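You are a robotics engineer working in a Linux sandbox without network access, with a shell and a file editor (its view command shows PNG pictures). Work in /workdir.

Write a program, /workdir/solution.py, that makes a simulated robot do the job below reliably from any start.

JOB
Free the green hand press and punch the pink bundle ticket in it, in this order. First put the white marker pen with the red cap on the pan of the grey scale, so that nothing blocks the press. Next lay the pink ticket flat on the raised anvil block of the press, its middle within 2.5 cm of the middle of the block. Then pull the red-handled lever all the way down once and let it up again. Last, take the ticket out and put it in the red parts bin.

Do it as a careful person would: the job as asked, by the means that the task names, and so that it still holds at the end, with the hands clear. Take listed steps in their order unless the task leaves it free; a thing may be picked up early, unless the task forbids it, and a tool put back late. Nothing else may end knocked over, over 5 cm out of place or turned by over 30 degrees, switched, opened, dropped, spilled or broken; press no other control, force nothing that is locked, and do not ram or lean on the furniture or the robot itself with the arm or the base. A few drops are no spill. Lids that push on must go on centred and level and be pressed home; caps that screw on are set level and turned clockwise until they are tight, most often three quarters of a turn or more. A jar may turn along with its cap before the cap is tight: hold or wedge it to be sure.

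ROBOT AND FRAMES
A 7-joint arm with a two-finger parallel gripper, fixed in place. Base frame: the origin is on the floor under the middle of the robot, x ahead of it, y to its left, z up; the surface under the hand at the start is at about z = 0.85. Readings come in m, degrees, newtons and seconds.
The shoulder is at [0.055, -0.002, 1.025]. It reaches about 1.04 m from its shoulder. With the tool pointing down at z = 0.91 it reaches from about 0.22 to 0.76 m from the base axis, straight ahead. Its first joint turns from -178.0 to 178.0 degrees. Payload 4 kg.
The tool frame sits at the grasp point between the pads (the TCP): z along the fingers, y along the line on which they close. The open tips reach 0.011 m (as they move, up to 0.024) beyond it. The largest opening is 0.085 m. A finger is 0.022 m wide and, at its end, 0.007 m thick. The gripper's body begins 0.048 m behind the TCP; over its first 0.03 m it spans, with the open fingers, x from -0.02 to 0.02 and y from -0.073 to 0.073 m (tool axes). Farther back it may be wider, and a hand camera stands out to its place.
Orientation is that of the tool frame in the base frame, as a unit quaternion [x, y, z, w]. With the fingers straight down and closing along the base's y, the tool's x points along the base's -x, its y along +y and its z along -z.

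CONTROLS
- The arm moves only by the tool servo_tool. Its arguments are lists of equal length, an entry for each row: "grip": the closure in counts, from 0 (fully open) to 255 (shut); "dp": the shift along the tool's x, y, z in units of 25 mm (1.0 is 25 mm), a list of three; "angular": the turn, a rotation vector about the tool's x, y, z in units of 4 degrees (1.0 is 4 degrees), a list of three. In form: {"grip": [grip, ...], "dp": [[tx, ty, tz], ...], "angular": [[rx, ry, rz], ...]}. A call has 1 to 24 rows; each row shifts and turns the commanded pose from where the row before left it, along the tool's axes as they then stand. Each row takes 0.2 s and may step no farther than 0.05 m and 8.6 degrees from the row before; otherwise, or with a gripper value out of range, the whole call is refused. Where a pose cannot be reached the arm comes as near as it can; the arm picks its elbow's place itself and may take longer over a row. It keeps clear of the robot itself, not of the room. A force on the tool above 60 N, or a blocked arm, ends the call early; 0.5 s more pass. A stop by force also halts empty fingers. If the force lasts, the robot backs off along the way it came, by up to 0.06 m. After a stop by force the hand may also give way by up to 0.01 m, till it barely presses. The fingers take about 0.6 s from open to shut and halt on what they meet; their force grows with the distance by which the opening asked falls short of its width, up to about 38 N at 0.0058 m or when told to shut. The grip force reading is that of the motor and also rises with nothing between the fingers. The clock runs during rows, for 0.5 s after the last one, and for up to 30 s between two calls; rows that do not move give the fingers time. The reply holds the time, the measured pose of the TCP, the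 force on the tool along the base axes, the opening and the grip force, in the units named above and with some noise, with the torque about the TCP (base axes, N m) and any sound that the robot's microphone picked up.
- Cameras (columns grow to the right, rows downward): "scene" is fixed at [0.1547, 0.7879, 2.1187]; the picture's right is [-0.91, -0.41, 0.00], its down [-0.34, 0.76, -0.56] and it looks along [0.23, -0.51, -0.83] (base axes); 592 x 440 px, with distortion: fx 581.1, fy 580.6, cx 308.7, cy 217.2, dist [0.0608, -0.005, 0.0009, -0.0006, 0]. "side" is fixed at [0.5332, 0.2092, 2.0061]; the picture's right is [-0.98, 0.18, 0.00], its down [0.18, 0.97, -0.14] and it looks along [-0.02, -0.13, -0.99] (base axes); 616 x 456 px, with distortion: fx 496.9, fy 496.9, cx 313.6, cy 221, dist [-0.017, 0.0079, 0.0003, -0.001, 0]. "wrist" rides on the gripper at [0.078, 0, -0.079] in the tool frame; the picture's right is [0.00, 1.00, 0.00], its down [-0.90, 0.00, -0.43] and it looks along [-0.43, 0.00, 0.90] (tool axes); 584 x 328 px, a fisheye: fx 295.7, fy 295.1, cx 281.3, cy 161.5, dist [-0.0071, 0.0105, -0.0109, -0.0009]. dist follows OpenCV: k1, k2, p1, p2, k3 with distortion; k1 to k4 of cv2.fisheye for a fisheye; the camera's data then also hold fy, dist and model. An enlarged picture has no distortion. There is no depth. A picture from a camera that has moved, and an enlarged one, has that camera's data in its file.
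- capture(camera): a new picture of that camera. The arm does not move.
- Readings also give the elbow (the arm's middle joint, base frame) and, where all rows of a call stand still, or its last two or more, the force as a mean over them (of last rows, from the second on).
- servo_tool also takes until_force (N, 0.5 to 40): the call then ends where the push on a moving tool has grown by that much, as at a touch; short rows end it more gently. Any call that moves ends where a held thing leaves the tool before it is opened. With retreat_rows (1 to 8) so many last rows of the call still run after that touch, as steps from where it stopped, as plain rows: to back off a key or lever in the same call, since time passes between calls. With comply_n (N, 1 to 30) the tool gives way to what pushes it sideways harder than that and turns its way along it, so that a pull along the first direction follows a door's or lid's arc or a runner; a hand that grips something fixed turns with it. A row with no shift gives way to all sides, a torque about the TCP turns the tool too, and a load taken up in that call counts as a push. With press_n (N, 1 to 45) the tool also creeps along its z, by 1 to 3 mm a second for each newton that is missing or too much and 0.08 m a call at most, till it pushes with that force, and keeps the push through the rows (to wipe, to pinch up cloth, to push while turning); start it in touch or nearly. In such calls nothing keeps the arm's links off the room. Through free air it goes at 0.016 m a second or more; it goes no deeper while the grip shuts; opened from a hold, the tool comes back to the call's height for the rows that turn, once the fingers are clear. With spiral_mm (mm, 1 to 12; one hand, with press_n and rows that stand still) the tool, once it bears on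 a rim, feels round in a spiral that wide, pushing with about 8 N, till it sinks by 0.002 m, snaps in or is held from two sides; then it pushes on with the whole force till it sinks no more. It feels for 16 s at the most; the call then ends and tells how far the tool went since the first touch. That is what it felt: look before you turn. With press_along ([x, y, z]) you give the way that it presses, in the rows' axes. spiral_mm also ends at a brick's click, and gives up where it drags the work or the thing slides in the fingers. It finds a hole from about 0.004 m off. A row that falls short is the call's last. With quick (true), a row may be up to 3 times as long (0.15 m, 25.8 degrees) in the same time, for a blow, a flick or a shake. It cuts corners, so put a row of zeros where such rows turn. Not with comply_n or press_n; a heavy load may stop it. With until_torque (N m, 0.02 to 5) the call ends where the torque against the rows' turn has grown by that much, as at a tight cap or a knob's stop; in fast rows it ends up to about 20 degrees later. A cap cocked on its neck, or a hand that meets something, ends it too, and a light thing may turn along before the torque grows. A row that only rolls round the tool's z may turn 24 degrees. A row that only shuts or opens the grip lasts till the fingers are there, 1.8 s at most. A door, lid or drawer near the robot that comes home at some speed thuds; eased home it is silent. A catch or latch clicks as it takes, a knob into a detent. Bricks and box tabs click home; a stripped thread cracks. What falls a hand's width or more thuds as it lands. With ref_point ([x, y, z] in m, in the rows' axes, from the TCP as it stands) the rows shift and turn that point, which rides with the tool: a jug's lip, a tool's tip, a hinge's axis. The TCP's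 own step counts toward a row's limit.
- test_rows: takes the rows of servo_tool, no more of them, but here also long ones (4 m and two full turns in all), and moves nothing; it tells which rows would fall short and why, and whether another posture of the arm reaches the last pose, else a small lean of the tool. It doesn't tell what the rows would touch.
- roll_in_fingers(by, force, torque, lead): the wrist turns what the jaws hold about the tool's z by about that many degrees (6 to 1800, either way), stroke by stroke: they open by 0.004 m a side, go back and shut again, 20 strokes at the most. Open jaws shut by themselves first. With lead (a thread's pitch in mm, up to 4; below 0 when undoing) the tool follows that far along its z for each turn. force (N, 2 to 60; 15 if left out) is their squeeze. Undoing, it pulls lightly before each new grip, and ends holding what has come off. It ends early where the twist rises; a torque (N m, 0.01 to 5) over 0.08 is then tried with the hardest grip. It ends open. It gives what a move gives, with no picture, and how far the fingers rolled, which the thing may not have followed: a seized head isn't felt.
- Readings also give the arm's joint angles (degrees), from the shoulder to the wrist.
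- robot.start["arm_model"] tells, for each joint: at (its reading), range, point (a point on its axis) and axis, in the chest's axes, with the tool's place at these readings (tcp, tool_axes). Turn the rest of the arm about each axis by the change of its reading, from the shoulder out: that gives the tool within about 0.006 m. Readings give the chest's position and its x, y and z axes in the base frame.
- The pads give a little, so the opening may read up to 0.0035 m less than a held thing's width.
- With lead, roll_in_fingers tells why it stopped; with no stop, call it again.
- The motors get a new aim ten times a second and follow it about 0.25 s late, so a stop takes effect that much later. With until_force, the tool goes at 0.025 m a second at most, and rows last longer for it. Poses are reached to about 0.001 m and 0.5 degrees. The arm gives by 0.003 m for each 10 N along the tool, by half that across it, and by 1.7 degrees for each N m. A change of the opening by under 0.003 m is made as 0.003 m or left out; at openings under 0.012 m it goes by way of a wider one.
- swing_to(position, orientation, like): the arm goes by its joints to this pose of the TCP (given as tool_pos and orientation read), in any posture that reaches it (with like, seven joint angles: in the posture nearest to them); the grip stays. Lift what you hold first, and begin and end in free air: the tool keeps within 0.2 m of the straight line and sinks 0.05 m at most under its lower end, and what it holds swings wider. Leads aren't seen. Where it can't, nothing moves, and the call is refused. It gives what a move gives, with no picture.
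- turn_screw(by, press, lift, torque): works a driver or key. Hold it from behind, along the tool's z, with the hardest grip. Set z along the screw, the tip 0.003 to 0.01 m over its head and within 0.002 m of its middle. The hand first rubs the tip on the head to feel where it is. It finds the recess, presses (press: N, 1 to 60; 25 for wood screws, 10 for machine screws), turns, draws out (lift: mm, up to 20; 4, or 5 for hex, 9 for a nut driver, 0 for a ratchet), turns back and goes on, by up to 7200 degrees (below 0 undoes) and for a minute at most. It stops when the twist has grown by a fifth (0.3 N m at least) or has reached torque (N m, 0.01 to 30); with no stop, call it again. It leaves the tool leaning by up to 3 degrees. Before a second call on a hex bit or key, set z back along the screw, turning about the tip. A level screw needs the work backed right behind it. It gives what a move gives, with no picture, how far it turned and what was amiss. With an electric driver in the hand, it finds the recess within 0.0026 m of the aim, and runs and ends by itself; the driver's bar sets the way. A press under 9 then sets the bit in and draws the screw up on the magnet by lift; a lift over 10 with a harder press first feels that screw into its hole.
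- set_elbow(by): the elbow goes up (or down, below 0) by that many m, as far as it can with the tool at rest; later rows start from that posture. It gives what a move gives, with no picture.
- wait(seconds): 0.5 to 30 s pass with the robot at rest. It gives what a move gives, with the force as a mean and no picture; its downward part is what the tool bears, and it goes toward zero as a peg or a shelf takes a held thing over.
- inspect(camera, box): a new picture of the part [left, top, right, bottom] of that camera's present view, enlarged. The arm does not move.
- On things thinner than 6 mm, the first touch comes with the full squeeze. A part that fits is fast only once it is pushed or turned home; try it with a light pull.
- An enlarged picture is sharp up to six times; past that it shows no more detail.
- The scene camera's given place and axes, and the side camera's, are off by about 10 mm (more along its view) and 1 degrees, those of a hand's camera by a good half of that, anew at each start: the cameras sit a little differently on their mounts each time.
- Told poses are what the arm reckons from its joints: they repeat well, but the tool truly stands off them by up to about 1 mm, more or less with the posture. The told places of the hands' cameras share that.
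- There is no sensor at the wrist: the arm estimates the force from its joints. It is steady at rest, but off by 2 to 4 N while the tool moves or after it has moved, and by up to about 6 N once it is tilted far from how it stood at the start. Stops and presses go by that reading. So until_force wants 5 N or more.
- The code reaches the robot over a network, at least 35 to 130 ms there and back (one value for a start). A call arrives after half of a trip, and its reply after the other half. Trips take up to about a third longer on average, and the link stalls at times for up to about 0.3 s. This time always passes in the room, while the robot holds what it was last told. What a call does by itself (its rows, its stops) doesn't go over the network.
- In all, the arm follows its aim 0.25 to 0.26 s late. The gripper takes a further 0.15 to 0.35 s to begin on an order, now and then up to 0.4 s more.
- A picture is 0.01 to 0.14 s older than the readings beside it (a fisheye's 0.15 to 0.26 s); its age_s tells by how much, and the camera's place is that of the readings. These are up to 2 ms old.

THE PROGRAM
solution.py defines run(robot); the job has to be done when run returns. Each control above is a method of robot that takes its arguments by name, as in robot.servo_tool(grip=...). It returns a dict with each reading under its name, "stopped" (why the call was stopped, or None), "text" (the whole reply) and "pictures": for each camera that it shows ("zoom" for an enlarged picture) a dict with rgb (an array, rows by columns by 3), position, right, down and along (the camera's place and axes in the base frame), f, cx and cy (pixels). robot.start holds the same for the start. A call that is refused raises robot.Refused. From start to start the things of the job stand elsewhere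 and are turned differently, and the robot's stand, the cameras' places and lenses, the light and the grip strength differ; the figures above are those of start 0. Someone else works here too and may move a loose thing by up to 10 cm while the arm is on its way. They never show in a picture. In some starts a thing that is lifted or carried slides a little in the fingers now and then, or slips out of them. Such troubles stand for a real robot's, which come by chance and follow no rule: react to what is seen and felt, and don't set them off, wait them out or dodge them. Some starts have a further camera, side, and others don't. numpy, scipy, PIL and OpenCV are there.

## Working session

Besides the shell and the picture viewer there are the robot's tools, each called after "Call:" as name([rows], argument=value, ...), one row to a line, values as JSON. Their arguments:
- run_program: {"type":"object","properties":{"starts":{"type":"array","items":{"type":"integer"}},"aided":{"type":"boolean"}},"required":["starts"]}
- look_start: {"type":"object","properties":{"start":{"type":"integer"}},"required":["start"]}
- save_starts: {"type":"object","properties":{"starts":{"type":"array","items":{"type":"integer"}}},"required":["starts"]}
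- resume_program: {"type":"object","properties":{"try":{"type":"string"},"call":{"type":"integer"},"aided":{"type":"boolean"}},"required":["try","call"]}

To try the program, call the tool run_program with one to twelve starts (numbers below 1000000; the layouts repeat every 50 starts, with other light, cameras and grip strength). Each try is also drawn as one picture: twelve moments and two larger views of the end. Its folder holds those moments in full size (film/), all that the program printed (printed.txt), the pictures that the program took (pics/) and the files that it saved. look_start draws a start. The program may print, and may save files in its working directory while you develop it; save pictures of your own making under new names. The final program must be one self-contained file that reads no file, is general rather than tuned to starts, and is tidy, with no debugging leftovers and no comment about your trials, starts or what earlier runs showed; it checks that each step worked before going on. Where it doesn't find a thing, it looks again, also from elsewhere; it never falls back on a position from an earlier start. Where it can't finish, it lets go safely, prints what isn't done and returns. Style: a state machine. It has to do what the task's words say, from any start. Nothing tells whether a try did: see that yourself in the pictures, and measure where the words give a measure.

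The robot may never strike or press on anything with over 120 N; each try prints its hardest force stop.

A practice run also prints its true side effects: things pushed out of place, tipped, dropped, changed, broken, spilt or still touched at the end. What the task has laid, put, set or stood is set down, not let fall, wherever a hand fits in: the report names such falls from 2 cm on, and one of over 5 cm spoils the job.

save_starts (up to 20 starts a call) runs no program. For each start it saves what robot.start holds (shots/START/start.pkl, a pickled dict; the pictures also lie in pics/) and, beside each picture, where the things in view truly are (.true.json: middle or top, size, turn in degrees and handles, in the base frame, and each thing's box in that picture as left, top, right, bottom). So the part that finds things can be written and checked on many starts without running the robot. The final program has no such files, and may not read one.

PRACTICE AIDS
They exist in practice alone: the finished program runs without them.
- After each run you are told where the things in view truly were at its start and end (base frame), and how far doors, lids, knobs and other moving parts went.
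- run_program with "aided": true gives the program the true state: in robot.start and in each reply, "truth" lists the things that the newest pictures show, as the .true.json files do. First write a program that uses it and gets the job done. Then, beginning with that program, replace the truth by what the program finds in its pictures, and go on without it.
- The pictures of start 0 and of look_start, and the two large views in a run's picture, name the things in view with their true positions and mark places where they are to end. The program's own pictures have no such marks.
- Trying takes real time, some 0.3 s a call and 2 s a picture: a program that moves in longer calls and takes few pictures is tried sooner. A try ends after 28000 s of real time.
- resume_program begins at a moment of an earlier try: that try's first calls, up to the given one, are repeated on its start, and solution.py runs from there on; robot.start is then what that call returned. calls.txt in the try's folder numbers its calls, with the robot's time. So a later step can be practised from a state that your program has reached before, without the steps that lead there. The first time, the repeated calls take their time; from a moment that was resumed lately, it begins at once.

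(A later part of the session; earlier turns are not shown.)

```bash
                    raise Trouble("the hand's camera does not see the press")
                self.press = fit.pose @ turn(Z, 180 * (fit.pose[:3, 0] @ self.press[:3, 0] < 0))
        self.press = self.eyes.calibrate(views, self.press)
        self.bench = Bench(self.press, views)
        pen = PEN.find(views, self.press[:3, 3], 0.15)
        scale = SCALE.find(views[-1:], carry(self.press, (-0.15, -0.3, 0)), 0.3)
        self.scale = scale.pose if scale and scale.shown > 0.6 else self.locate(SCALE, None)[0]
        self.bin, picture = self.locate(BIN, self.bin)
        self.bench.update(picture)
        self.pen = pen and pen.pose
        return State.PICK_PEN if pen else State.FIND_PEN

    # ------------------------------------------------------------ states: the pen

    def find_pen(self):
        """Checks that the pen lies on the pan; if not, measures it from two sides."""
        self.arm.grip(FULL_OPENING)
        self.pen, picture = self.locate(PEN, self.pen)
        scale = SCALE.find([picture], self.scale[:3, 3], 0.15)
        self.scale = scale.pose if scale and scale.shown > 0.5 else self.scale
        self.pen_placed = self.on_pan(self.pen)
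        if self.pen_placed:
            return State.DONE if self.binned else State.FIND_TICKET
        fit = PEN.find([picture, self.view(PEN, self.pen[:3, 3], True)], self.pen[:3, 3], 0.05)
        if fit is None:
            raise Trouble("the pictures of the pen do not agree")
        self.pen = fit.pose
        return State.PICK_PEN

    def pick_pen(self):
        """Takes the pen by its free end and draws it out, or by its middle where it lies loose."""
        pen, opening = self.pen, 0.045
        wedged = pen[2, 3] > BENCH_Z + ANVIL_TOP
        if wedged and pen[:3, 0] @ self.press[:3, 0] > 0:
            pen = pen @ turn(Z, 180)
        routines, holds, preferences = [], [], []
        for roll, pitch, flip in product(range(-40, 41, 10), (0, 10, 20, 30), (0, 180)):
            grasp = (shift(0.04 * wedged * X) @ turn(Y, pitch) @ shift((0.015 if wedged else 0.018) * Z)
                     @ turn(X, 180) @ turn(Z, flip))
            tool = pen @ turn(X, roll) @ grasp
            drawn = shift(0.09 * wedged * pen[:3, 0]) @ tool
            routines.append([tool @ shift(-0.08 * Z), tool, drawn, shift(0.07 * Z) @ drawn])
            holds.append(inv(grasp))
            preferences.append(-(abs(roll) / 100 + pitch / 40) * (1 if wedged else 10))
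        self.arm.grip(opening)
        index = self.begin(routines, self.room(0), hand_balls(opening), preferences, 0.008)
        hover, tool, drawn, lifted = routines[index]
        fit = PEN.fit([self.eyes.take()], self.pen, (0.01, 0.01, 0, 0, 0, 3), 0.01)
        if fit.matched < 0.3 or gap(fit.pose, self.pen)[0] > 0.007:
            return State.FIND_PEN
        self.way_out = [hover]
        self.arm.move(tool @ shift(-0.02 * Z), step=0.02)
        self.arm.touch(tool, 8)
        self.close_on(PEN, holds[index], PEN_BALLS, (0.012, 0.022))
        self.way_out = [drawn, lifted]
        self.back_out()
        self.check_hold()
        return State.PLACE_PEN

    def place_pen(self):
        """Lowers the pen, corner to corner, onto the middle of the pan."""
        rests = [shift(PAN_MIDDLE + PEN_RADIUS * Z) @ turn(Z, yaw) @ inv(self.in_hand)
                 for yaw in (45, 135, 225, 315)]
        routines = [[shift(up * Z) @ self.scale @ rest for up in (0.09, 0.02)] for rest in rests]
        rest = rests[self.begin(routines, self.room(0), self.arm.balls())]
        self.check_hold()
        scale = self.confirm(SCALE, self.scale, self.eyes.take())
        if scale is None:
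            self.scale = self.locate(SCALE, self.scale)[0]
            return State.PLACE_PEN
        self.scale, tool = scale, scale @ rest
        self.way_out = [shift(0.09 * Z) @ tool]
        self.arm.move(shift(0.025 * Z) @ tool, step=0.02)
        if not self.arm.touch(shift(-0.012 * Z) @ tool):
            raise Trouble("the pen did not meet the pan")
        self.check_hold()
        self.let_go(0.036, 5)
        self.pen = tool @ self.in_hand
        self.back_out()
        fit = PEN.find([self.eyes.take()], self.pen[:3, 3], 0.05)
        self.pen_placed = fit is not None and self.on_pan(fit.pose)
        if not self.pen_placed:
            return State.FIND_PEN
        return State.FIND_PEN if self.binned else State.FIND_TICKET

    # ------------------------------------------------------------ states: the ticket

    def find_ticket(self):
        """Sees where the ticket is and how it lies, and chooses what comes next by that."""
        self.arm.grip(FULL_OPENING)
        self.ticket, picture = self.locate(TICKET, self.ticket)
        if self.in_bin(self.ticket[:3, 3]):
            self.binned = True
            return State.FIND_PEN if self.punched else State.GIVE_UP
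        self.bench.update(picture)
        place, height = self.place_of(self.ticket), self.ticket[2, 3] - BENCH_Z
        on_anvil = height > ANVIL_TOP / 2 and np.linalg.norm(place[:2] - ANVIL_MIDDLE) < 0.06
        support = ANVIL_TOP * on_anvil + TICKET_THICKNESS / 2
        if tilt_of(self.ticket) > 6 or abs(height - support) > 0.011:
            return State.FREE_TICKET
        self.ticket = TICKET.fit([picture], self.pose_at(place, support), LEVEL).pose
        if not on_anvil:
            return State.SLIDE_TICKET
        off_middle = np.linalg.norm(self.place_of(self.ticket)[:2] - ANVIL_MIDDLE)
        return State.PULL_LEVER if off_middle < 0.021 and not self.punched else State.PINCH_TICKET

    def free_ticket(self):
        raise Trouble("the ticket does not lie flat")

    def slide_ticket(self):
        """Drags the ticket with the fingertips till one end overhangs the bench's left edge."""
        goal = (PRESS_BASE[0][0] - 0.08, self.bench.left + OVERHANG - TICKET_HALF[1], 0.0)
        place, shoulder = self.place_of(self.ticket), carry(inv(self.press), self.arm.shoulder)
        plan = SlidePlan(self.bench, place, goal, shoulder)
        path = plan.path(place)
        routines = [[self.over(self.pose_at(p, 0.05), flip) for p in (*path[::6], path[-1])]
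                    for flip in (180, 0)]
        flip = (180, 0)[self.begin(routines, self.room(0), hand_balls(0.05), (1, 0))]
        for _ in range(30):
            picture = self.eyes.take()
            guess, score = TICKET.search([picture], self.ticket[:3, 3], 0.06)
            fit = TICKET.fit([picture], guess, LEVEL)
            seen = self.place_of(fit.pose)
            seen[2] = place[2] + wrap(seen[2] - place[2])
            if score < 0.3 or not TICKET.convinces(fit) or not plan.covers(seen):
                return State.FIND_TICKET
            self.ticket = fit.pose
            if abs(seen[0] - goal[0]) < 0.015 and abs(seen[1] - goal[1]) < 0.004 \
                    and -7 < wrap(seen[2]) < 4:
                return State.PINCH_TICKET
            place = plan.next_stop(seen)
            self.drag(seen, place, flip)
            self.ticket = self.pose_at(place, TICKET_THICKNESS / 2)
        raise Trouble("the ticket does not slide to the edge")

    def over(self, spot, flip, opening=0.0):
        """Tool pose with the fingertips on a level spot; shut fingers lean in to reach far."""
        outward = (spot[:3, 3] - self.arm.shoulder) * (1, 1, 0)
        lean = np.clip(190 * (np.linalg.norm(outward) - UPRIGHT_REACH), 0, 30) * (opening == 0)
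        tool = spot @ turn(X, 180) @ turn(Z, flip)
        tool[:3, :3] = turn(np.cross(unit(outward), Z), lean)[:3, :3] @ tool[:3, :3]
        return tool @ shift(-fingertip(opening) * Z)

    def drag(self, start, stop, flip):
        """One drag: by shut fingers, or by wide open ones if the ticket has to turn.

        The ticket lags behind the fingertips, so they begin behind its middle and go a little
        farther than it should.
        """
        change = (inv(self.pose_at(start)) @ self.pose_at(stop))[:2, 3]
        spin = stop[2] - start[2]
        opening = 0.08 if abs(spin) > 3.5 else 0.0
        slack, most = TICKET_HALF - (0.018, opening / 2 + 0.014), np.array([0.003, 0.003, 8])
        seat = np.clip(-0.25 * change, -slack, slack)
        if not opening and self.bench.inside(stop) < 0.04:
            seat[1] = min(seat[1], -0.015 * np.cos(np.radians(stop[2])))
        lead = np.clip((0.1, 0.1, 0.3) * np.array([*change, spin]), -most, most)
        seat = shift(*seat, TICKET_THICKNESS)
        self.rub(self.over(self.pose_at(start) @ seat, flip, opening),
                 self.over(self.pose_at(stop) @ level(*lead, 0) @ seat, flip, opening), opening)
        self.arm.move(self.over(self.pose_at(stop, 0.05), flip), slack=0.02)

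    def rub(self, down, end, opening):
        """Sets the fingertips down at one pose and presses lightly while they go to another."""
        self.arm.opening = opening
        self.arm.move(shift(0.04 * Z) @ down)
        self.way_out = [shift(0.06 * Z) @ down]
        self.arm.move(shift(0.012 * Z) @ down, step=0.012)
        if not self.arm.touch(shift(-0.008 * Z) @ down):
            raise Trouble("the fingertips did not meet the ticket")
        end = shift((self.arm.aim[2, 3] - down[2, 3]) * Z) @ end
        self.arm.follow([end], step=0.005 if opening else 0.008, degrees=3, settle=3,
                        press_n=8, press_along=(-down[2, :3]).tolist())
        self.arm.aim, self.way_out = self.arm.pose, []
        self.arm.move(shift(0.03 * Z) @ self.arm.pose, slack=0.02)

    def pinch_ticket(self):
        """Gets one finger under an overhanging end; shutting tips the ticket up about its far edge."""
        on_anvil = self.ticket[2, 3] > BENCH_Z + ANVIL_TOP / 2
        ticket = self.pose_at(self.place_of(self.ticket), self.ticket[2, 3] - BENCH_Z)
        routines, holds, preferences = [], [], []
        for end, inset in product((1, -1), (0.009, 0.006, 0.003)):
            tcp = PINCH_DEPTH - fingertip(0) - TICKET_HALF[0], end * (TICKET_HALF[1] - inset), 0
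            holds.append(inv(frame(tcp, X, -end * Y)))
            tool = tipped(ticket) @ inv(holds[-1])
            near = shift(carry(ticket, (-0.055, 0.005 * end, 0)) - ticket[:3, 3]) @ tool
            hover = shift(carry(ticket, (-0.085, 0.015 * end, 0.08)) - ticket[:3, 3]) @ tool
            routines.append([hover, near, tool])
            preferences.append(end / 2 + 100 * inset)
        self.arm.grip(PINCH_OPENING)
        index = self.begin(routines, self.room(0), hand_balls(PINCH_OPENING), preferences, 0.005)
        hover, near, tool = routines[index]
        self.way_out = [hover]
        self.arm.move(near, step=0.02)
        self.way_out = [near, hover]
        self.arm.move(tool, step=0.008)
        self.close_on(TICKET, holds[index], TICKET_BALLS, (0.0008, 0.005), rows=12)
        way = ([(0, 0, 0.006), (-0.04, 0, 0.01), (-0.14, 0, 0.04)] if on_anvil
               else [(0, 0, 0.025), (0, -0.07, 0.06)])
        self.way_out = [shift(self.press[:3, :3] @ step) @ tool for step in way]
        self.back_out()
        self.check_hold()
        return State.BIN_TICKET if self.punched else State.LAY_TICKET

    def lay_ticket(self):
        """Sets the ticket's far edge on the anvil; opening the fingers lowers the rest of it."""
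        end = -np.sign(self.arm.pose[:3, 0] @ self.press[:3, 1])
        ticket = self.pose_at((LAY_PLACE[0], end * LAY_PLACE[1], 0), ANVIL_TOP + TICKET_THICKNESS / 2)

        def hand(*offset):
            return shift(self.press[:3, :3] @ offset) @ tipped(ticket) @ inv(self.in_hand)

        ready = hand(-0.11, 0, 0.02)
        self.begin([[ready, hand(0, 0, 0.008)]], self.room(0), WRIST_BALLS)
        self.way_out = [ready]
        self.arm.move(hand(-0.03, 0, 0.008), step=0.02)
        self.arm.move(hand(0, 0, 0.008), step=0.008)
        self.arm.move(hand(0, 0, 0.001), step=0.003)
        self.check_hold()
        self.let_go(PINCH_OPENING, 9)
        self.ticket = ticket
        self.way_out = [hand(-0.06, 0.008 * end, 0.001), hand(-0.1, 0.008 * end, 0.08)]
        self.back_out()
        return State.FIND_TICKET

    def pull_lever(self):
        """Takes the handle from the side, follows its arc till it stops, and brings it back up."""
        def hand(pulled, flip):
            grasp = frame((LEVER_GRIP, -0.005, 0), Y, -X) @ turn(Z, flip)
            return self.press @ lever_pose(pulled) @ grasp

        def pulled():
            x, _, z = carry(inv(self.press @ lever_pose(0)), self.arm.pose[:3, 3])
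            return np.degrees(np.arctan2(z, x))

        self.arm.grip(0.07)
        routines = [[hand(0, flip) @ shift(-0.09 * Z), *(hand(a, flip) for a in range(0, 56, 11))]
                    for flip in (0, 180)]
        flip = 180 * self.begin(routines, self.room(0, lever=False), hand_balls(0.03))
        self.way_out = [hand(0, flip) @ shift(-0.09 * Z)]
        self.arm.move(hand(0, flip), step=0.02)
        self.arm.grip(0.0)
        if not 0.02 < self.arm.width < 0.034:
            raise Trouble("the fingers did not get the lever's handle")
        asked = LEVER_TRAVEL - 2.5
        stopped = self.arm.follow([hand(a, flip) for a in np.linspace(2.5, asked, 21)])
        while not stopped and asked < LEVER_TRAVEL + 10:
            before = pulled()
            asked += max(1.0, LEVER_TRAVEL - 1 - before)
            stopped = self.arm.follow([hand(asked, flip)], step=0.008)
            if before > LEVER_TRAVEL - 2 and pulled() - before < 0.4:
                break
        self.punched = pulled() > LEVER_TRAVEL - 3
        self.arm.follow([hand(a, flip) for a in np.linspace(pulled(), 0, 22)])
        self.arm.grip(0.07)
        self.back_out()
        if not self.punched:
            raise Trouble("the lever did not go all the way down")
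        return State.FIND_TICKET

    def bin_ticket(self):
        """Stands the ticket on the bin's floor, leaning, and lets it tip over."""
        drops, routines, preferences = [], [], []
        for yaw, lean, pitch, across, along in product(
                (0, 180), (-20, -12, 12, 20), (0, 8, -8), (0.02, 0.035, 0.05), (-0.025, 0, 0.025)):
            rise = BIN_FLOOR + TICKET_HALF[1] * np.sin(np.radians(abs(pitch)))
            edge = turn(Z, yaw) @ shift(along, np.sign(lean) * across, rise)
            middle = edge @ turn(X, 180 + lean) @ turn(Y, pitch) @ shift(-TICKET_HALF[0] * Z)
            drops.append(middle @ shift(-self.in_hand[:3, 3]))
            hover = self.bin @ drops[-1] @ shift(-0.2 * Z)
            routines.append([hover @ shift(0.04, 0, -0.06) @ turn(Y, 17), hover, self.bin @ drops[-1]])
            preferences.append(abs(lean) / 60 - abs(pitch) / 16 - 8 * abs(along))
        balls = np.vstack([hand_balls(0.028), self.arm.load])
        drop = drops[self.begin(routines, self.room(0, into_bin=True), balls, preferences, 0.015)]
        self.check_hold()
        pose = self.confirm(BIN, self.bin, self.eyes.take())
        if pose is None:
            self.bin = self.locate(BIN, self.bin)[0]
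            return State.BIN_TICKET
        self.bin, tool = pose, pose @ drop
        self.arm.move(tool @ shift(-0.2 * Z))
        self.way_out = [tool @ shift(-0.2 * Z)]
        self.arm.move(tool @ shift(-0.12 * Z), step=0.025)
        if not self.arm.touch(tool @ shift(0.02 * Z)):
            raise Trouble("the ticket did not meet the bin's floor")
        if gap(self.arm.pose, tool)[0] > 0.035:
            raise Trouble("something is in the way into the bin")
        self.let_go(0.028, 6)
        self.ticket = self.bin
        self.back_out()
        return State.FIND_TICKET

    # ------------------------------------------------------------ states: trouble

    def recover(self):
        """Gets the hand clear, and takes the job up again from what is still in it."""
        if self.arm.load is None:
            if self.held:
                below = level(*(self.arm.pose @ self.in_hand)[:2, 3], 0)
                self.pen, self.ticket = (below, self.ticket) if self.held is PEN else (self.pen, below)
            self.held = None
            self.arm.grip(max(self.arm.width + 0.02, PINCH_OPENING))
        self.back_out()
        if self.bench is None or self.scale is None or self.bin is None:
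            return State.FIND_PRESS if self.bench is None else State.SURVEY
        if self.held is PEN:
            return State.PLACE_PEN
        if self.held is TICKET:
            return State.BIN_TICKET if self.punched else State.LAY_TICKET
        return State.FIND_TICKET if self.pen_placed and not self.binned else State.FIND_PEN

    def give_up(self):
        """Sets down what the hand holds on bare bench, and lifts the hand clear."""
        self.back_out()
        if self.arm.load is not None:
            spots = [(x, y) for x in np.arange(-0.26, -0.15, 0.03) for y in np.arange(-0.2, 0.05, 0.03)]
            spot = max(spots, key=lambda spot: self.bench.distance(*np.transpose([spot]))[0])
            routines = [[self.over(self.pose_at((*spot, 0), height), flip) for height in (0.15, 0.06)]
                        for flip in range(0, 360, 45)]
            hover = routines[self.begin(routines, self.room(0), self.arm.balls())][0]
            self.arm.touch(shift(-0.16 * Z) @ hover)
            self.let_go(0.04, 6)
            self.arm.move(hover)
        return State.DONE


def tipped(ticket):
    """The ticket's pose once it is tipped up about its far edge."""
    return ticket @ shift(TICKET_HALF[0] * X) @ turn(Y, PINCH_TILT) @ shift(-TICKET_HALF[0] * X)


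def round_bin():
    """Blocks for the bin's walls, and for the unknown things that may stand round it."""
    (x, y), blocks = BIN_HALF, []
    for inset, outer, height in ((0.005, 0.03, BIN_HEIGHT), (-0.03, 0.25, TALL_CLUTTER)):
        a, b, c, d = x - inset, y - inset, x + outer, y + outer
        blocks += [((a, -d, 0), (c, d, height)), ((-c, -d, 0), (-a, d, height)),
                   ((-c, b, 0), (c, d, height)), ((-c, -d, 0), (c, -b, height))]
    return blocks


def run(robot):
    Job(robot).run()
E
python3 - <<'E'
s=open('/workdir/src/20_arm.py').read()
s=s.replace('''class Dropped(Trouble):
    """What the fingers held has left them."""''','''class Unreachable(Trouble):
    """The arm cannot get there."""''').replace('raise Dropped("it slipped','raise Trouble("what the hand held slipped')
for m in ("there is no room for the hand","the arm does not reach there","there is no clear way there","the arm would not swing there"): s=s.replace('Trouble("'+m,'Unreachable("'+m)
open('/workdir/src/20_arm.py','w').write(s)
s=open('/workdir/src/40_slide.py').read()
s=s.replace("class SlidePlan:","UPRIGHT_REACH = 0.62\n\n\nclass SlidePlan:")
open('/workdir/src/40_slide.py','w').write(s)
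E
cat dev/mock.py; cat dev/allmock.sh
```

```text
"""kinematic mock: python3 dev/mock.py starts... (needs truth build in /tmp/soltruth.py)"""
import sys,pickle,json,io,contextlib,time,copy
sys.path.insert(0,'/tmp')
from soltruth import *
import soltruth as S
class Mock:
    mock=True
    class Refused(Exception): pass
    def __init__(s,n):
        s.start=pickle.load(open(f'/workdir/shots/{n}/start.pkl','rb'))
        s.th={t['name']:t for c in ['scene','side','wrist'] for t in json.load(open(f'/workdir/shots/{n}/pics/000_{c}.true.json'))['things']}
        s.start['truth']=list(s.th.values()); s.k=Kinematics(s.start); s.q=np.array(s.start['joint angles']); s.aim=s.k.forward(s.q[None])[0][0]; s.w=0.085; s.t=0; s.calls=0; s.pics=0; s.minm=99; s.swings=0
        a=s.th['snap press anvil']; s.press=level(*a['top'][:2],a['yaw']+90); s.hold=None
        k=s.th['marker pen']; s.pen=level(*k['centre'][:2],k['yaw'],k['centre'][2])@turn(Y,k['tilt'])
        k=s.th['bundle ticket']; s.tk=level(*k['centre'][:2],k['yaw']+90,k['centre'][2])
    def reply(s,stop=None):
        T=s.k.forward(s.q[None])[0][0]; s.calls+=1
        if s.hold in('pen','tk'): setattr(s,s.hold,T@s.rel)
        s.minm=min(s.minm,s.k.margin(s.q))
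        if s.k.margin(s.q)<4 and s.calls>1: print('LOWMARGIN',np.round(s.q))
        return dict(tool_pos=T[:3,3].tolist(),orientation=Rotation.from_matrix(T[:3,:3]).as_quat().tolist(),wrist_force=[0,0,0],grip_width=s.w,stopped=stop,text='',t=round(s.t,1),**{'joint angles':s.q.tolist()})
    def servo_tool(s,grip,dp,angular,until_force=None,press_n=None,press_along=None):
        T0=s.aim.copy(); stop=None
        if until_force and s.hold!='lever': dp=dp[:int(len(dp)*0.55)+1]; stop='force'
        for g,d,a in zip(grip,dp,angular):
            assert np.linalg.norm(d)<=2 and np.linalg.norm(a)<=2.15 and 0<=g<=255,(d,a,g)
            s.aim=s.aim@shift(np.array(d)*0.025)@turn(np.array(a),4); s.q=s.k.solve(s.aim[None],s.q[None],5)[0][0]; s.t+=0.2
            w=0.085*(1-g/255); p=s.aim[:3,3]
            if w<0.001 and not s.hold and np.abs(dp).max()<1e-6:
                if s.w<0.001: pass
                elif np.linalg.norm(p-s.pen[:3,3])<0.05: s.hold='pen'
                elif np.linalg.norm(p-s.tk[:3,3])<0.08: s.hold='tk'
                else: s.hold='lever'
                if s.hold=='tk': s.tk=s.tk@shift(.038,0,0)@turn(Y,15)@shift(-.038,0,0)
                if s.hold in('pen','tk'): s.rel=inv(s.aim)@getattr(s,s.hold)
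            if s.hold and w>0.025:
                if s.hold=='tk': s.tk=level(*s.tk[:2,3],yaw_of(s.tk),s.tk[2,3]-0.0098)
                s.hold=None
            s.w={None:w,'pen':0.0165,'tk':0.0023,'lever':0.027}[s.hold]
        if press_n:
            m=inv(s.tk)@s.aim@inv(T0)@s.tk; d=s.tk[:3,:3].T@(carry(s.aim,0.024*Z)-carry(T0,0.024*Z)); s.tk=s.tk@level(0.87*d[0],0.72*d[1],0.55*yaw_of(m)*(s.w>0.01),0)
        s.t+=0.5; return s.reply(stop)
    def swing_to(s,position,orientation,like):
        s.t+=0.7+0.063*np.abs(s.q-like).max(); s.q=np.array(like); s.aim=s.k.forward(s.q[None])[0][0]; s.swings+=1; return s.reply()
    def capture(s,camera):
        s.pics+=1; th=copy.deepcopy(s.th); p=s.pen if s.pen[2,0]<=0 else s.pen@turn(Z,180)
        th['marker pen'].update(centre=p[:3,3].tolist(),yaw=yaw_of(p),tilt=round(-np.degrees(np.arcsin(p[2,0]))))
        th['bundle ticket'].update(centre=s.tk[:3,3].tolist(),yaw=yaw_of(s.tk)-90)
        return dict(truth=list(th.values()),stopped=None)
if __name__=='__main__':
  v='-v' in sys.argv
  for n in [int(a) for a in sys.argv[1:] if a!='-v']:
    m=Mock(n); f=io.StringIO(); t=time.time()
    with contextlib.redirect_stdout(sys.stdout if v else f): run(m)
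    out=f.getvalue().split('\n'); bad=[l for l in out if l.split(':')[0] in State.__members__ or 'not done' in l or 'LOWM' in l]
    print(n,'t %.0f calls %d swings %d pics %d drags %d margin %.0f cpu %.0f'%(m.t,m.calls,m.swings,m.pics,sum(l.startswith('touch') for l in out),m.minm,time.time()-t),bad[:3],len(bad),flush=True)
cd /workdir; sh dev/bt.sh; export OMP_NUM_THREADS=1 OPENBLAS_NUM_THREADS=1; (python3 dev/mock.py $(seq 0 2 38) > /tmp/m0.txt 2>&1 &  python3 dev/mock.py $(seq 1 2 39) > /tmp/m1.txt 2>&1; wait); sort -n /tmp/m0.txt /tmp/m1.txt | grep -v '\[\] 0' | cut -c1-200 | head -12; cat /tmp/m0.txt /tmp/m1.txt | awk '{t+=$3;c+=$5;s+=$7;p+=$9;n++} END {print n,t/n,c/n,s/n,p/n}'
```

```bash
cd /workdir && ls -la . src dev && wc -l src/* && cat src/10_base.py src/20_arm.py
```

```text
.:
total 80
drwxr-xr-x  8 agent agent  4096 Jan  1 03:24 .
drwxr-xr-x 22 root  root   4096 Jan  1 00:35 ..
drwxr-xr-x  2 agent agent  4096 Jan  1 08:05 dev
drwxr-xr-x  2 agent agent  4096 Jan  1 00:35 pics
drwxr-xr-x 22 agent agent  4096 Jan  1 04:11 runs
drwxr-xr-x 42 agent agent  4096 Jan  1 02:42 shots
-rw-r--r--  1 agent agent 46895 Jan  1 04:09 solution.py
drwxr-xr-x  2 agent agent  4096 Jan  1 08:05 src
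drwxr-xr-x  3 agent agent  4096 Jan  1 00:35 start0

dev:
total 4660
drwxr-xr-x 2 agent agent    4096 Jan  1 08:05 .
drwxr-xr-x 8 agent agent    4096 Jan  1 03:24 ..
-rw-r--r-- 1 agent agent     367 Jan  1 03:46 allmock.sh
-rw-r--r-- 1 agent agent     111 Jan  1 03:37 bt.sh
-rw-r--r-- 1 agent agent    1625 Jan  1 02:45 cam.py
-rw-r--r-- 1 agent agent    1093 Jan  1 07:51 data.py
-rw-r--r-- 1 agent agent    1161 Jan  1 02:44 e1.py
-rw-r--r-- 1 agent agent    2656 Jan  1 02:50 e2.py
-rw-r--r-- 1 agent agent    1283 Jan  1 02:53 e3.py
-rw-r--r-- 1 agent agent    1876 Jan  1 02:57 e4.py
-rw-r--r-- 1 agent agent    1425 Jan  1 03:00 e5.py
-rw-r--r-- 1 agent agent    1357 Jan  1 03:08 e6.py
-rw-r--r-- 1 agent agent    1966 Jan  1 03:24 e7.py
-rw-r--r-- 1 agent agent     568 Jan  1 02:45 grid.py
-rw-r--r-- 1 agent agent    1207 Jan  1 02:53 head.py
-rw-r--r-- 1 agent agent    1650 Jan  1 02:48 kin.py
-rw-r--r-- 1 agent agent    2407 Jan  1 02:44 lib.py
-rw-r--r-- 1 agent agent 1698701 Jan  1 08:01 m1.png
-rw-r--r-- 1 agent agent 2918799 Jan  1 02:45 m2.png
-rw-r--r-- 1 agent agent    3957 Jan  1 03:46 mock.py
-rw-r--r-- 1 agent agent     505 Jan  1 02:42 mont.py
-rw-r--r-- 1 agent agent   21419 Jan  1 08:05 old_job.py
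-rw-r--r-- 1 agent agent    4167 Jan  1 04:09 old_truth.py
-rw-r--r-- 1 agent agent     756 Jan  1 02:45 t1.py
-rw-r--r-- 1 agent agent    2314 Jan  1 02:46 t2.py
-rw-r--r-- 1 agent agent    1300 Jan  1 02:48 t3.py
-rw-r--r-- 1 agent agent     597 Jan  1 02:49 t4.py
-rw-r--r-- 1 agent agent     326 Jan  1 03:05 t5.py
-rw-r--r-- 1 agent agent    1534 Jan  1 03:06 t6.py
-rw-r--r-- 1 agent agent    2126 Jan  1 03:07 t7.py
-rw-r--r-- 1 agent agent     792 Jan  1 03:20 t8.py
-rw-r--r-- 1 agent agent     677 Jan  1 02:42 tab.py
-rw-r--r-- 1 agent agent    1941 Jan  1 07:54 vis.py

src:
total 84
drwxr-xr-x 2 agent agent  4096 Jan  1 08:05 .
drwxr-xr-x 8 agent agent  4096 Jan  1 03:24 ..
-rw-r--r-- 1 agent agent  4141 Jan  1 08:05 10_base.py
-rw-r--r-- 1 agent agent 14140 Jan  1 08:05 20_arm.py
-rw-r--r-- 1 agent agent 18470 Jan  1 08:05 30_sight.py
-rw-r--r-- 1 agent agent  3960 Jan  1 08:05 40_slide.py
-rw-r--r-- 1 agent agent 28577 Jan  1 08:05 50_job.py
  130 src/10_base.py
  295 src/20_arm.py
  358 src/30_sight.py
   80 src/40_slide.py
  573 src/50_job.py
 1436 total
"""Frees the hand press, punches the bundle ticket in it and puts the ticket in the bin.

Poses are 4x4 matrices in the robot's base frame, lengths are in metres and angles in degrees.
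The press frame has its origin on the bench under the die, x toward the back of the press,
y to its left and z up.
"""
from collections import Counter, namedtuple
from enum import Enum, auto
from itertools import product

import cv2
import numpy as np
from scipy import ndimage
from scipy.spatial import ConvexHull
from scipy.spatial.transform import Rotation

BENCH_Z = 0.85
FULL_OPENING = 0.085
X, Y, Z = np.eye(3)

# Shapes of the things, each in its own frame; a block is (lowest corner, highest corner).
PRESS_BASE = (-0.095, -0.05, 0.0), (0.095, 0.05, 0.016)
PRESS_ANVIL = (-0.051, -0.045, 0.0), (0.019, 0.045, 0.040)
PRESS_CHEEKS = [((0.022, y - 0.006, 0.0), (0.078, y + 0.006, 0.096)) for y in (-0.021, 0.021)]
ANVIL_TOP = PRESS_ANVIL[1][2]
ANVIL_MIDDLE = np.mean(PRESS_ANVIL, axis=0)[:2]

LEVER_PIVOT = np.array([0.045, 0.0, 0.075])
LEVER_REST, LEVER_TRAVEL, LEVER_LENGTH, LEVER_GRIP = 67.6, 55.0, 0.28, 0.245

PEN_HALF, PEN_RADIUS, PEN_WEDGED = 0.0675, 0.009, 0.057
PEN_CAP, PEN_BODY, PEN_PLUG = (((a, -0.008, 0.0), (b, 0.008, 0.0)) for a, b in (
    (-PEN_HALF, -0.022), (-0.018, 0.058), (0.06, PEN_HALF)))

TICKET_HALF, TICKET_THICKNESS = np.array([0.038, 0.0635]), 0.002
TICKET_BLOCK = (*-TICKET_HALF, -TICKET_THICKNESS / 2), (*TICKET_HALF, TICKET_THICKNESS / 2)

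SCALE_BODY = (-0.11, -0.085, 0.0), (0.11, 0.085, 0.018)
SCALE_DISPLAY = (-0.1, -0.03, 0.0), (-0.072, 0.03, 0.018)
PAN_MIDDLE, PAN_HALF = np.array([0.018, 0.0, 0.018]), 0.07

BIN_HALF, BIN_HEIGHT, BIN_FRONT, BIN_FLOOR = np.array([0.1175, 0.075]), 0.125, 0.073, 0.004
BIN_BOTTOM, BIN_BLOCK = (((*-BIN_HALF, 0.0), (*BIN_HALF, z)) for z in (BIN_FLOOR, BIN_HEIGHT))


class Trouble(Exception):
    """A step did not work out."""


# ---------------------------------------------------------------- geometry

def unit(vector):
    vector = np.asarray(vector, float)
    return vector / np.linalg.norm(vector, axis=-1, keepdims=True)


def shift(*offset):
    matrix = np.eye(4)
    matrix[:3, 3] = np.ravel(offset)
    return matrix


def turn(axis, degrees):
    matrix = np.eye(4)
    matrix[:3, :3] = Rotation.from_rotvec(np.multiply(axis, degrees), degrees=True).as_matrix()
    return matrix


def frame(position, z, x):
    """The pose at `position` with this z axis and an x axis as near to `x` as can be."""
    z = unit(z)
    x = unit(x - z * np.dot(x, z))
    matrix = shift(position)
    matrix[:3, :3] = np.column_stack([x, np.cross(z, x), z])
    return matrix


def level(x, y, yaw, z=BENCH_Z):
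    return shift(x, y, z) @ turn(Z, yaw)


def yaw_of(pose):
    return np.degrees(np.arctan2(pose[1, 0], pose[0, 0]))


def tilt_of(pose):
    return np.degrees(np.arccos(min(pose[2, 2], 1)))


def wrap(angle, period=180.0):
    return (angle + period / 2) % period - period / 2


def inv(pose):
    return np.linalg.inv(pose)


def carry(pose, points):
    return np.asarray(points, float) @ np.swapaxes(pose[..., :3, :3], -1, -2) + (
        pose[:3, 3] if pose.ndim == 2 else pose[..., None, :3, 3])


def gap(a, b):
    """Distance and angle between two poses."""
    angle = Rotation.from_matrix(a[:3, :3].T @ b[:3, :3]).magnitude()
    return np.linalg.norm(a[:3, 3] - b[:3, 3]), np.degrees(angle)


def blend(a, b, share):
    spin = Rotation.from_matrix(a[:3, :3].T @ b[:3, :3]).as_rotvec(degrees=True)
    pose = a @ turn(spin, share)
    pose[:3, 3] += share * (b[:3, 3] - a[:3, 3])
    return pose


def subdivide(poses, step, degrees):
    """Poses along the given ones, the first left out, none too far from the one before."""
    fine = []
    for a, b in zip(poses, poses[1:]):
        distance, angle = gap(a, b)
        count = max(1, int(np.ceil(max(distance / step, angle / degrees))))
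        fine += [blend(a, b, (i + 1) / count) for i in range(count)]
    return fine


def lever_pose(pulled):
    """Frame of the lever in the press frame: origin on the pivot, x along the lever."""
    return shift(LEVER_PIVOT) @ turn(Y, LEVER_REST - pulled - 180)


# ---------------------------------------------------------------- the arm and the room round it

def fingertip(opening):
    """How far the fingertips reach beyond the TCP."""
    return np.sqrt(0.057 ** 2 - (opening / 2 - 0.005) ** 2) - 0.0325


def finger_balls(opening):
    """Balls (x, y, z, radius in the tool frame) that cover the two fingers."""
    bend = np.radians(46 * (1 - opening / FULL_OPENING))
    knuckle = np.array([0.0216 + 0.0315 * np.cos(bend) + 0.0038 * np.sin(bend),
                        0.0315 * np.sin(bend) - 0.0038 * np.cos(bend) - 0.0836])
    tip, half = fingertip(opening), opening / 2
    joint = np.array([half + 0.016, tip - 0.046])
    balls = [(x, half + 0.004, tip - 0.004, 0.004) for x in (-0.007, 0.007)]
    balls += [(x, half + 0.005, tip - 0.02, 0.005) for x in (-0.007, 0.007)]
    balls += [(0, *place, 0.018) for place in (joint, knuckle, (joint + knuckle) / 2)]
    return np.vstack([balls, np.multiply(balls, (1, -1, 1, 1))])


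WRIST_BALLS = np.array([
    (0, 0, -0.085, 0.04), (0, 0, -0.125, 0.04), (0, 0, -0.17, 0.045), (0, 0, -0.22, 0.046),
    (0, 0, -0.27, 0.05), (0, 0, -0.31, 0.06), (0.084, 0, -0.091, 0.022), (0.06, 0, -0.115, 0.012),
    (0.066, -0.025, -0.158, 0.024), (0.066, 0.025, -0.158, 0.024), (-0.052, 0, -0.125, 0.03)])


def hand_balls(opening):
    return np.vstack([finger_balls(opening), WRIST_BALLS])


class Room:
    """Blocks that the robot has to keep off."""

    def __init__(self, blocks):
        self.blocks = [(inv(pose @ shift(np.mean(block, axis=0))), np.ptp(block, axis=0) / 2)
                       for pose, block in blocks]

    def clearance(self, centres, radii):
        """Least free distance of each set of balls."""
        least = np.inf
        for into, half in self.blocks:
            beyond = np.abs(carry(into, centres)) - half
            distance = (np.linalg.norm(np.maximum(beyond, 0), axis=-1)
                        + np.minimum(beyond.max(axis=-1), 0))
            least = np.minimum(least, (distance - radii).min(axis=-1))
        return least

    def hand_clearance(self, tools, balls):
        return self.clearance(carry(np.asarray(tools), balls[:, :3]), balls[:, 3])


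class Kinematics:
    """The arm's chain; every method takes many postures at once."""

    def __init__(self, start):
        model, chest = start["arm_model"], shift(start["chest position"])
        chest[:3, :3] = np.transpose(start["chest axes"])
        self.zero, self.limits = np.array(model["at"]), np.array(model["range"])
        self.points = carry(chest, model["point"])
        self.axes = unit(model["axis"] @ chest[:3, :3].T)
        self.tool = chest @ frame(model["tcp"], model["tool_axes"][2], model["tool_axes"][0])

    def forward(self, joints):
        """Tool poses, and a point on and the direction of each joint's axis."""
        angles = np.radians(joints - self.zero)
        link = np.tile(np.eye(4), (len(joints), 1, 1))
        points, axes = [], []
        for angle, point, axis in zip(angles.T, self.points, self.axes):
            points.append(link[:, :3, :3] @ point + link[:, :3, 3])
            axes.append(link[:, :3, :3] @ axis)
            step = np.tile(np.eye(4), (len(joints), 1, 1))
            step[:, :3, :3] = Rotation.from_rotvec(np.outer(angle, axis)).as_matrix()
            step[:, :3, 3] = point - step[:, :3, :3] @ point
            link = link @ step
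        return link @ self.tool, np.stack(points, 1), np.stack(axes, 1)

    def solve(self, goals, joints, rounds, centring=0.0):
        """Postures near `joints` that reach the goals, and by how much each one misses."""
        middle, half = self.limits.mean(axis=1), np.ptp(self.limits, axis=1) / 2
        for left in range(rounds, 0, -1):
            tools, points, axes = self.forward(joints)
            spin = Rotation.from_matrix(goals[:, :3, :3] @ tools[:, :3, :3].swapaxes(1, 2))
            error = np.hstack([goals[:, :3, 3] - tools[:, :3, 3], 0.3 * spin.as_rotvec()])
            slopes = np.dstack([np.cross(axes, tools[:, None, :3, 3] - points), 0.3 * axes])
            jacobian = slopes.swapaxes(1, 2)
            inverse = slopes @ np.linalg.inv(jacobian @ slopes + 2e-4 * np.eye(6))
            wish = -centring * (left > 6) * ((joints - middle) / half)[..., None] ** 5
            change = (wish + inverse @ (error[..., None] - jacobian @ wish))[..., 0]
            change *= 0.4 / np.maximum(0.4, np.abs(change).max(axis=1, keepdims=True))
            joints = np.clip(joints + np.degrees(change), *self.limits.T)
        return joints, np.linalg.norm(error, axis=1)

    def margin(self, joints):
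        return np.minimum(joints - self.limits[:, 0], self.limits[:, 1] - joints).min(axis=-1)

    def clearance(self, joints, room, balls=None):
        """Free distance of the upper arm and forearm, and of the hand if its balls are given."""
        tools, points, _ = self.forward(joints)
        shares = np.linspace(0.25, 1, 4)[:, None]
        links = [points[:, None, a] + shares * (points[:, None, b] - points[:, None, a])
                 for a, b in ((1, 3), (3, 5))]
        least = room.clearance(np.hstack(links), 0.06)
        return least if balls is None else np.minimum(least, room.hand_clearance(tools, balls))


class Unreachable(Trouble):
    """The arm cannot get there."""


class Arm:
    """Moves the hand: short ways in rows, long ways by swings along a checked route."""

    def __init__(self, robot):
        self.robot = robot
        self.chain = Kinematics(robot.start)
        self.shoulder = self.chain.points[1]
        self.random = np.random.default_rng(0)
        self.reading = robot.start
        self.aim = self.pose
        self.opening = min(self.width, FULL_OPENING)
        self.load = None

    @property
    def pose(self):
        pose = shift(self.reading["tool_pos"])
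        pose[:3, :3] = Rotation.from_quat(self.reading["orientation"]).as_matrix()
        return pose

    @property
    def joints(self):
        return np.array(self.reading["joint angles"], float)

    @property
    def force(self):
        return np.array(self.reading["wrist_force"], float)

    @property
    def width(self):
        return self.reading["grip_width"]

    def balls(self):
        hand = hand_balls(np.clip(self.width, 0, FULL_OPENING))
        return hand if self.load is None else np.vstack([hand, self.load])

    def _servo(self, poses, openings, **options):
        """Sends one row for each pose; tells whether the rows were cut short."""
        for first in range(0, len(poses), 24):
            part = poses[first:first + 24]
            steps = [inv(a) @ b for a, b in zip([self.aim] + part, part)]
            self.reading = self.robot.servo_tool(
                grip=[round(255 * max(0, 1 - o / FULL_OPENING)) for o in openings[first:first + 24]],
                dp=[(s[:3, 3] / 0.025).tolist() for s in steps],
                angular=[(Rotation.from_matrix(s[:3, :3]).as_rotvec(degrees=True) / 4).tolist()
                         for s in steps], **options)
            self.aim = self.pose if self.reading["stopped"] else part[-1]
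            if self.reading["stopped"]:
                self._mind_load()
                return True
        return False

    def _mind_load(self):
        if self.load is not None and "left the tool" in (self.reading["stopped"] or ""):
            self.load = None
            raise Trouble("what the hand held slipped out of the fingers")

    def follow(self, poses, step=0.03, degrees=7.0, settle=0, **options):
        """Goes along the poses in rows; tells whether something stopped it."""
        rows = [self.aim] * settle + subdivide([self.aim, *poses], step, degrees)
        return self._servo(rows, [self.opening] * len(rows), **options)

    def move(self, pose, step=0.03, slack=0.004):
        """Goes straight through free air, and makes sure that it gets there."""
        for _ in range(3):
            stopped = self.follow([pose], step)
            distance, angle = gap(self.pose, pose)
            if not stopped and distance < 0.0015 and angle < 1:
                return
            self.aim = self.pose
            if np.linalg.norm(self.force) > 25:
                break
        if distance > slack or angle > 500 * slack:
            raise Trouble("the hand did not get where it was sent")

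    def touch(self, pose, force=5.0):
        """Creeps toward the pose; tells whether it met something."""
        return self.follow([pose], step=0.003, until_force=force)

    def grip(self, opening, rows=2):
        """Sets the opening, evenly over that many rows."""
        openings = np.linspace(self.opening, opening, rows + 1)[1:] if rows > 2 else [opening] * 2
        self.opening = opening
        self._servo([self.aim] * len(openings), list(openings))

    def choose(self, routines, room, balls, preferences=0.0, enough=0.02):
        """Picks the best of several hand paths (lists of poses); gives its index and first posture.

        A path is good if the hand and arm stay clear, and the joints off their limits.
        """
        paths = [np.array([r[0]] + subdivide(r, 0.03, 10)) for r in routines]
        free = np.array([room.hand_clearance(path, balls).min() for path in paths])
        merit = 3 * np.minimum(free, enough) / enough + preferences
        best = [i for i in np.argsort(-merit)[:24] if free[i] > -0.003]
        if not best:
            raise Unreachable("there is no room for the hand")
        seeds = max(20, 300 // len(best))
        owner = np.repeat(best, seeds)
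        goals = np.array([paths[i][0] for i in owner])
        joints = self.random.uniform((-30, 10, -50, 50, -130, -90, -150),
                                     (30, 70, 50, 120, 130, 110, 150), (len(owner), 7))
        wrists = carry(goals, [(0, 0, -0.31)])[:, 0]
        joints[:, 0] += np.degrees(np.arctan2(wrists[:, 1], wrists[:, 0]))
        joints[::seeds] = self.joints
        first, miss = self.chain.solve(goals, joints, 32, centring=0.4)
        joints, margin, clear = first, np.inf, np.inf
        for share in np.linspace(0, 1, 9):
            goals = np.array([paths[i][round(share * (len(paths[i]) - 1))] for i in owner])
            joints, error = self.chain.solve(goals, joints, 4)
            miss = np.maximum(miss, error)
            margin = np.minimum(margin, self.chain.margin(joints))
            clear = np.minimum(clear, self.chain.clearance(joints, room))
        score = (merit[owner] + 2 * np.sqrt(np.minimum(margin, 25) / 25)
                 + 2 * np.minimum(clear, 0.05) / 0.05
                 - np.abs(first - self.joints).max(axis=1) / 250
                 - np.abs(first[:, 2]) / 150 - np.abs(first[:, 4]) / 250)
        score[(miss > 0.001) | (margin < 3) | (clear < 0)] = -np.inf
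        pick = np.argmax(score)
        if np.isinf(score[pick]):
            raise Unreachable("the arm does not reach there")
        return owner[pick], first[pick]

    def _route(self, goal, room):
        """Postures to swing through so that the arm keeps clear on its way to `goal`."""
        start, balls = self.joints, self.balls()
        ends = self.chain.clearance(np.array([start, goal]), room, balls) - 0.003

        def passable(a, b, need_a, need_b):
            shares = np.linspace(0, 1, 25)
            ways = a[:, None] + shares[:, None] * (b - a)[:, None]
            turned = shares * np.abs(b - a).max(axis=1, keepdims=True)
            need = np.minimum(need_a + 0.0007 * turned, need_b + 0.0007 * turned[:, ::-1])
            free = self.chain.clearance(ways.reshape(-1, 7), room, balls).reshape(need.shape)
            return (free >= np.minimum(need, 0.045)).all(axis=1)

        if passable(start[None], goal[None], *ends)[0]:
            return [goal]
        for spread in (0, 12, 20, 30, 45):
            vias = start + self.random.uniform(0, 1, (400, 1)) * (goal - start)
            if spread:
                vias += self.random.normal(0, spread, vias.shape)
                vias[:, 1] -= spread / 2
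            else:
                raised = self.chain.forward(vias)[0]
                raised[:, :3, 3] += self.random.uniform((-0.1, -0.1, 0), (0.1, 0.1, 0.2), (400, 3))
                vias = self.chain.solve(raised, vias, 5)[0]
            vias = vias[(self.chain.margin(vias) > 10)
                        & (self.chain.clearance(vias, room, balls) > 0.06)]
            detour = np.linalg.norm(vias - start, axis=1) + np.linalg.norm(vias - goal, axis=1)
            vias = vias[np.argsort(detour)[:120]]
            if not len(vias):
                continue
            outward = passable(np.tile(start, (len(vias), 1)), vias, ends[0], 1)
            onward = passable(vias, np.tile(goal, (len(vias), 1)), 1, ends[1])
            if (outward & onward).any():
                return [vias[outward & onward][0], goal]
            pairs = np.array([(a, b) for a in vias[outward][:8] for b in vias[onward][:8]])
            if len(pairs):
                linked = pairs[passable(pairs[:, 0], pairs[:, 1], 1, 1)]
                if len(linked):
                    return [*linked[0], goal]
        raise Unreachable("there is no clear way there")

    def travel(self, goal, room):
        """Swings to a posture."""
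        for _ in range(4):
            try:
                for via in self._route(goal, room):
                    pieces = int(np.abs(via - self.joints).max() // 50) + 1
                    for joints in np.linspace(self.joints, via, pieces + 1)[1:]:
                        self._swing(joints)
                return
            except self.robot.Refused:
                self.follow([shift(0.04 * Z) @ self.pose])
        raise Unreachable("the arm would not swing there")

    def _swing(self, joints):
        pose = self.chain.forward(joints[None])[0][0]
        self.reading = self.robot.swing_to(
            position=pose[:3, 3].tolist(), like=joints.tolist(),
            orientation=Rotation.from_matrix(pose[:3, :3]).as_quat().tolist())
        self.aim = self.pose
        self._mind_load()
        if self.reading["stopped"]:
            raise Trouble("a swing was stopped: " + self.reading["stopped"])
```

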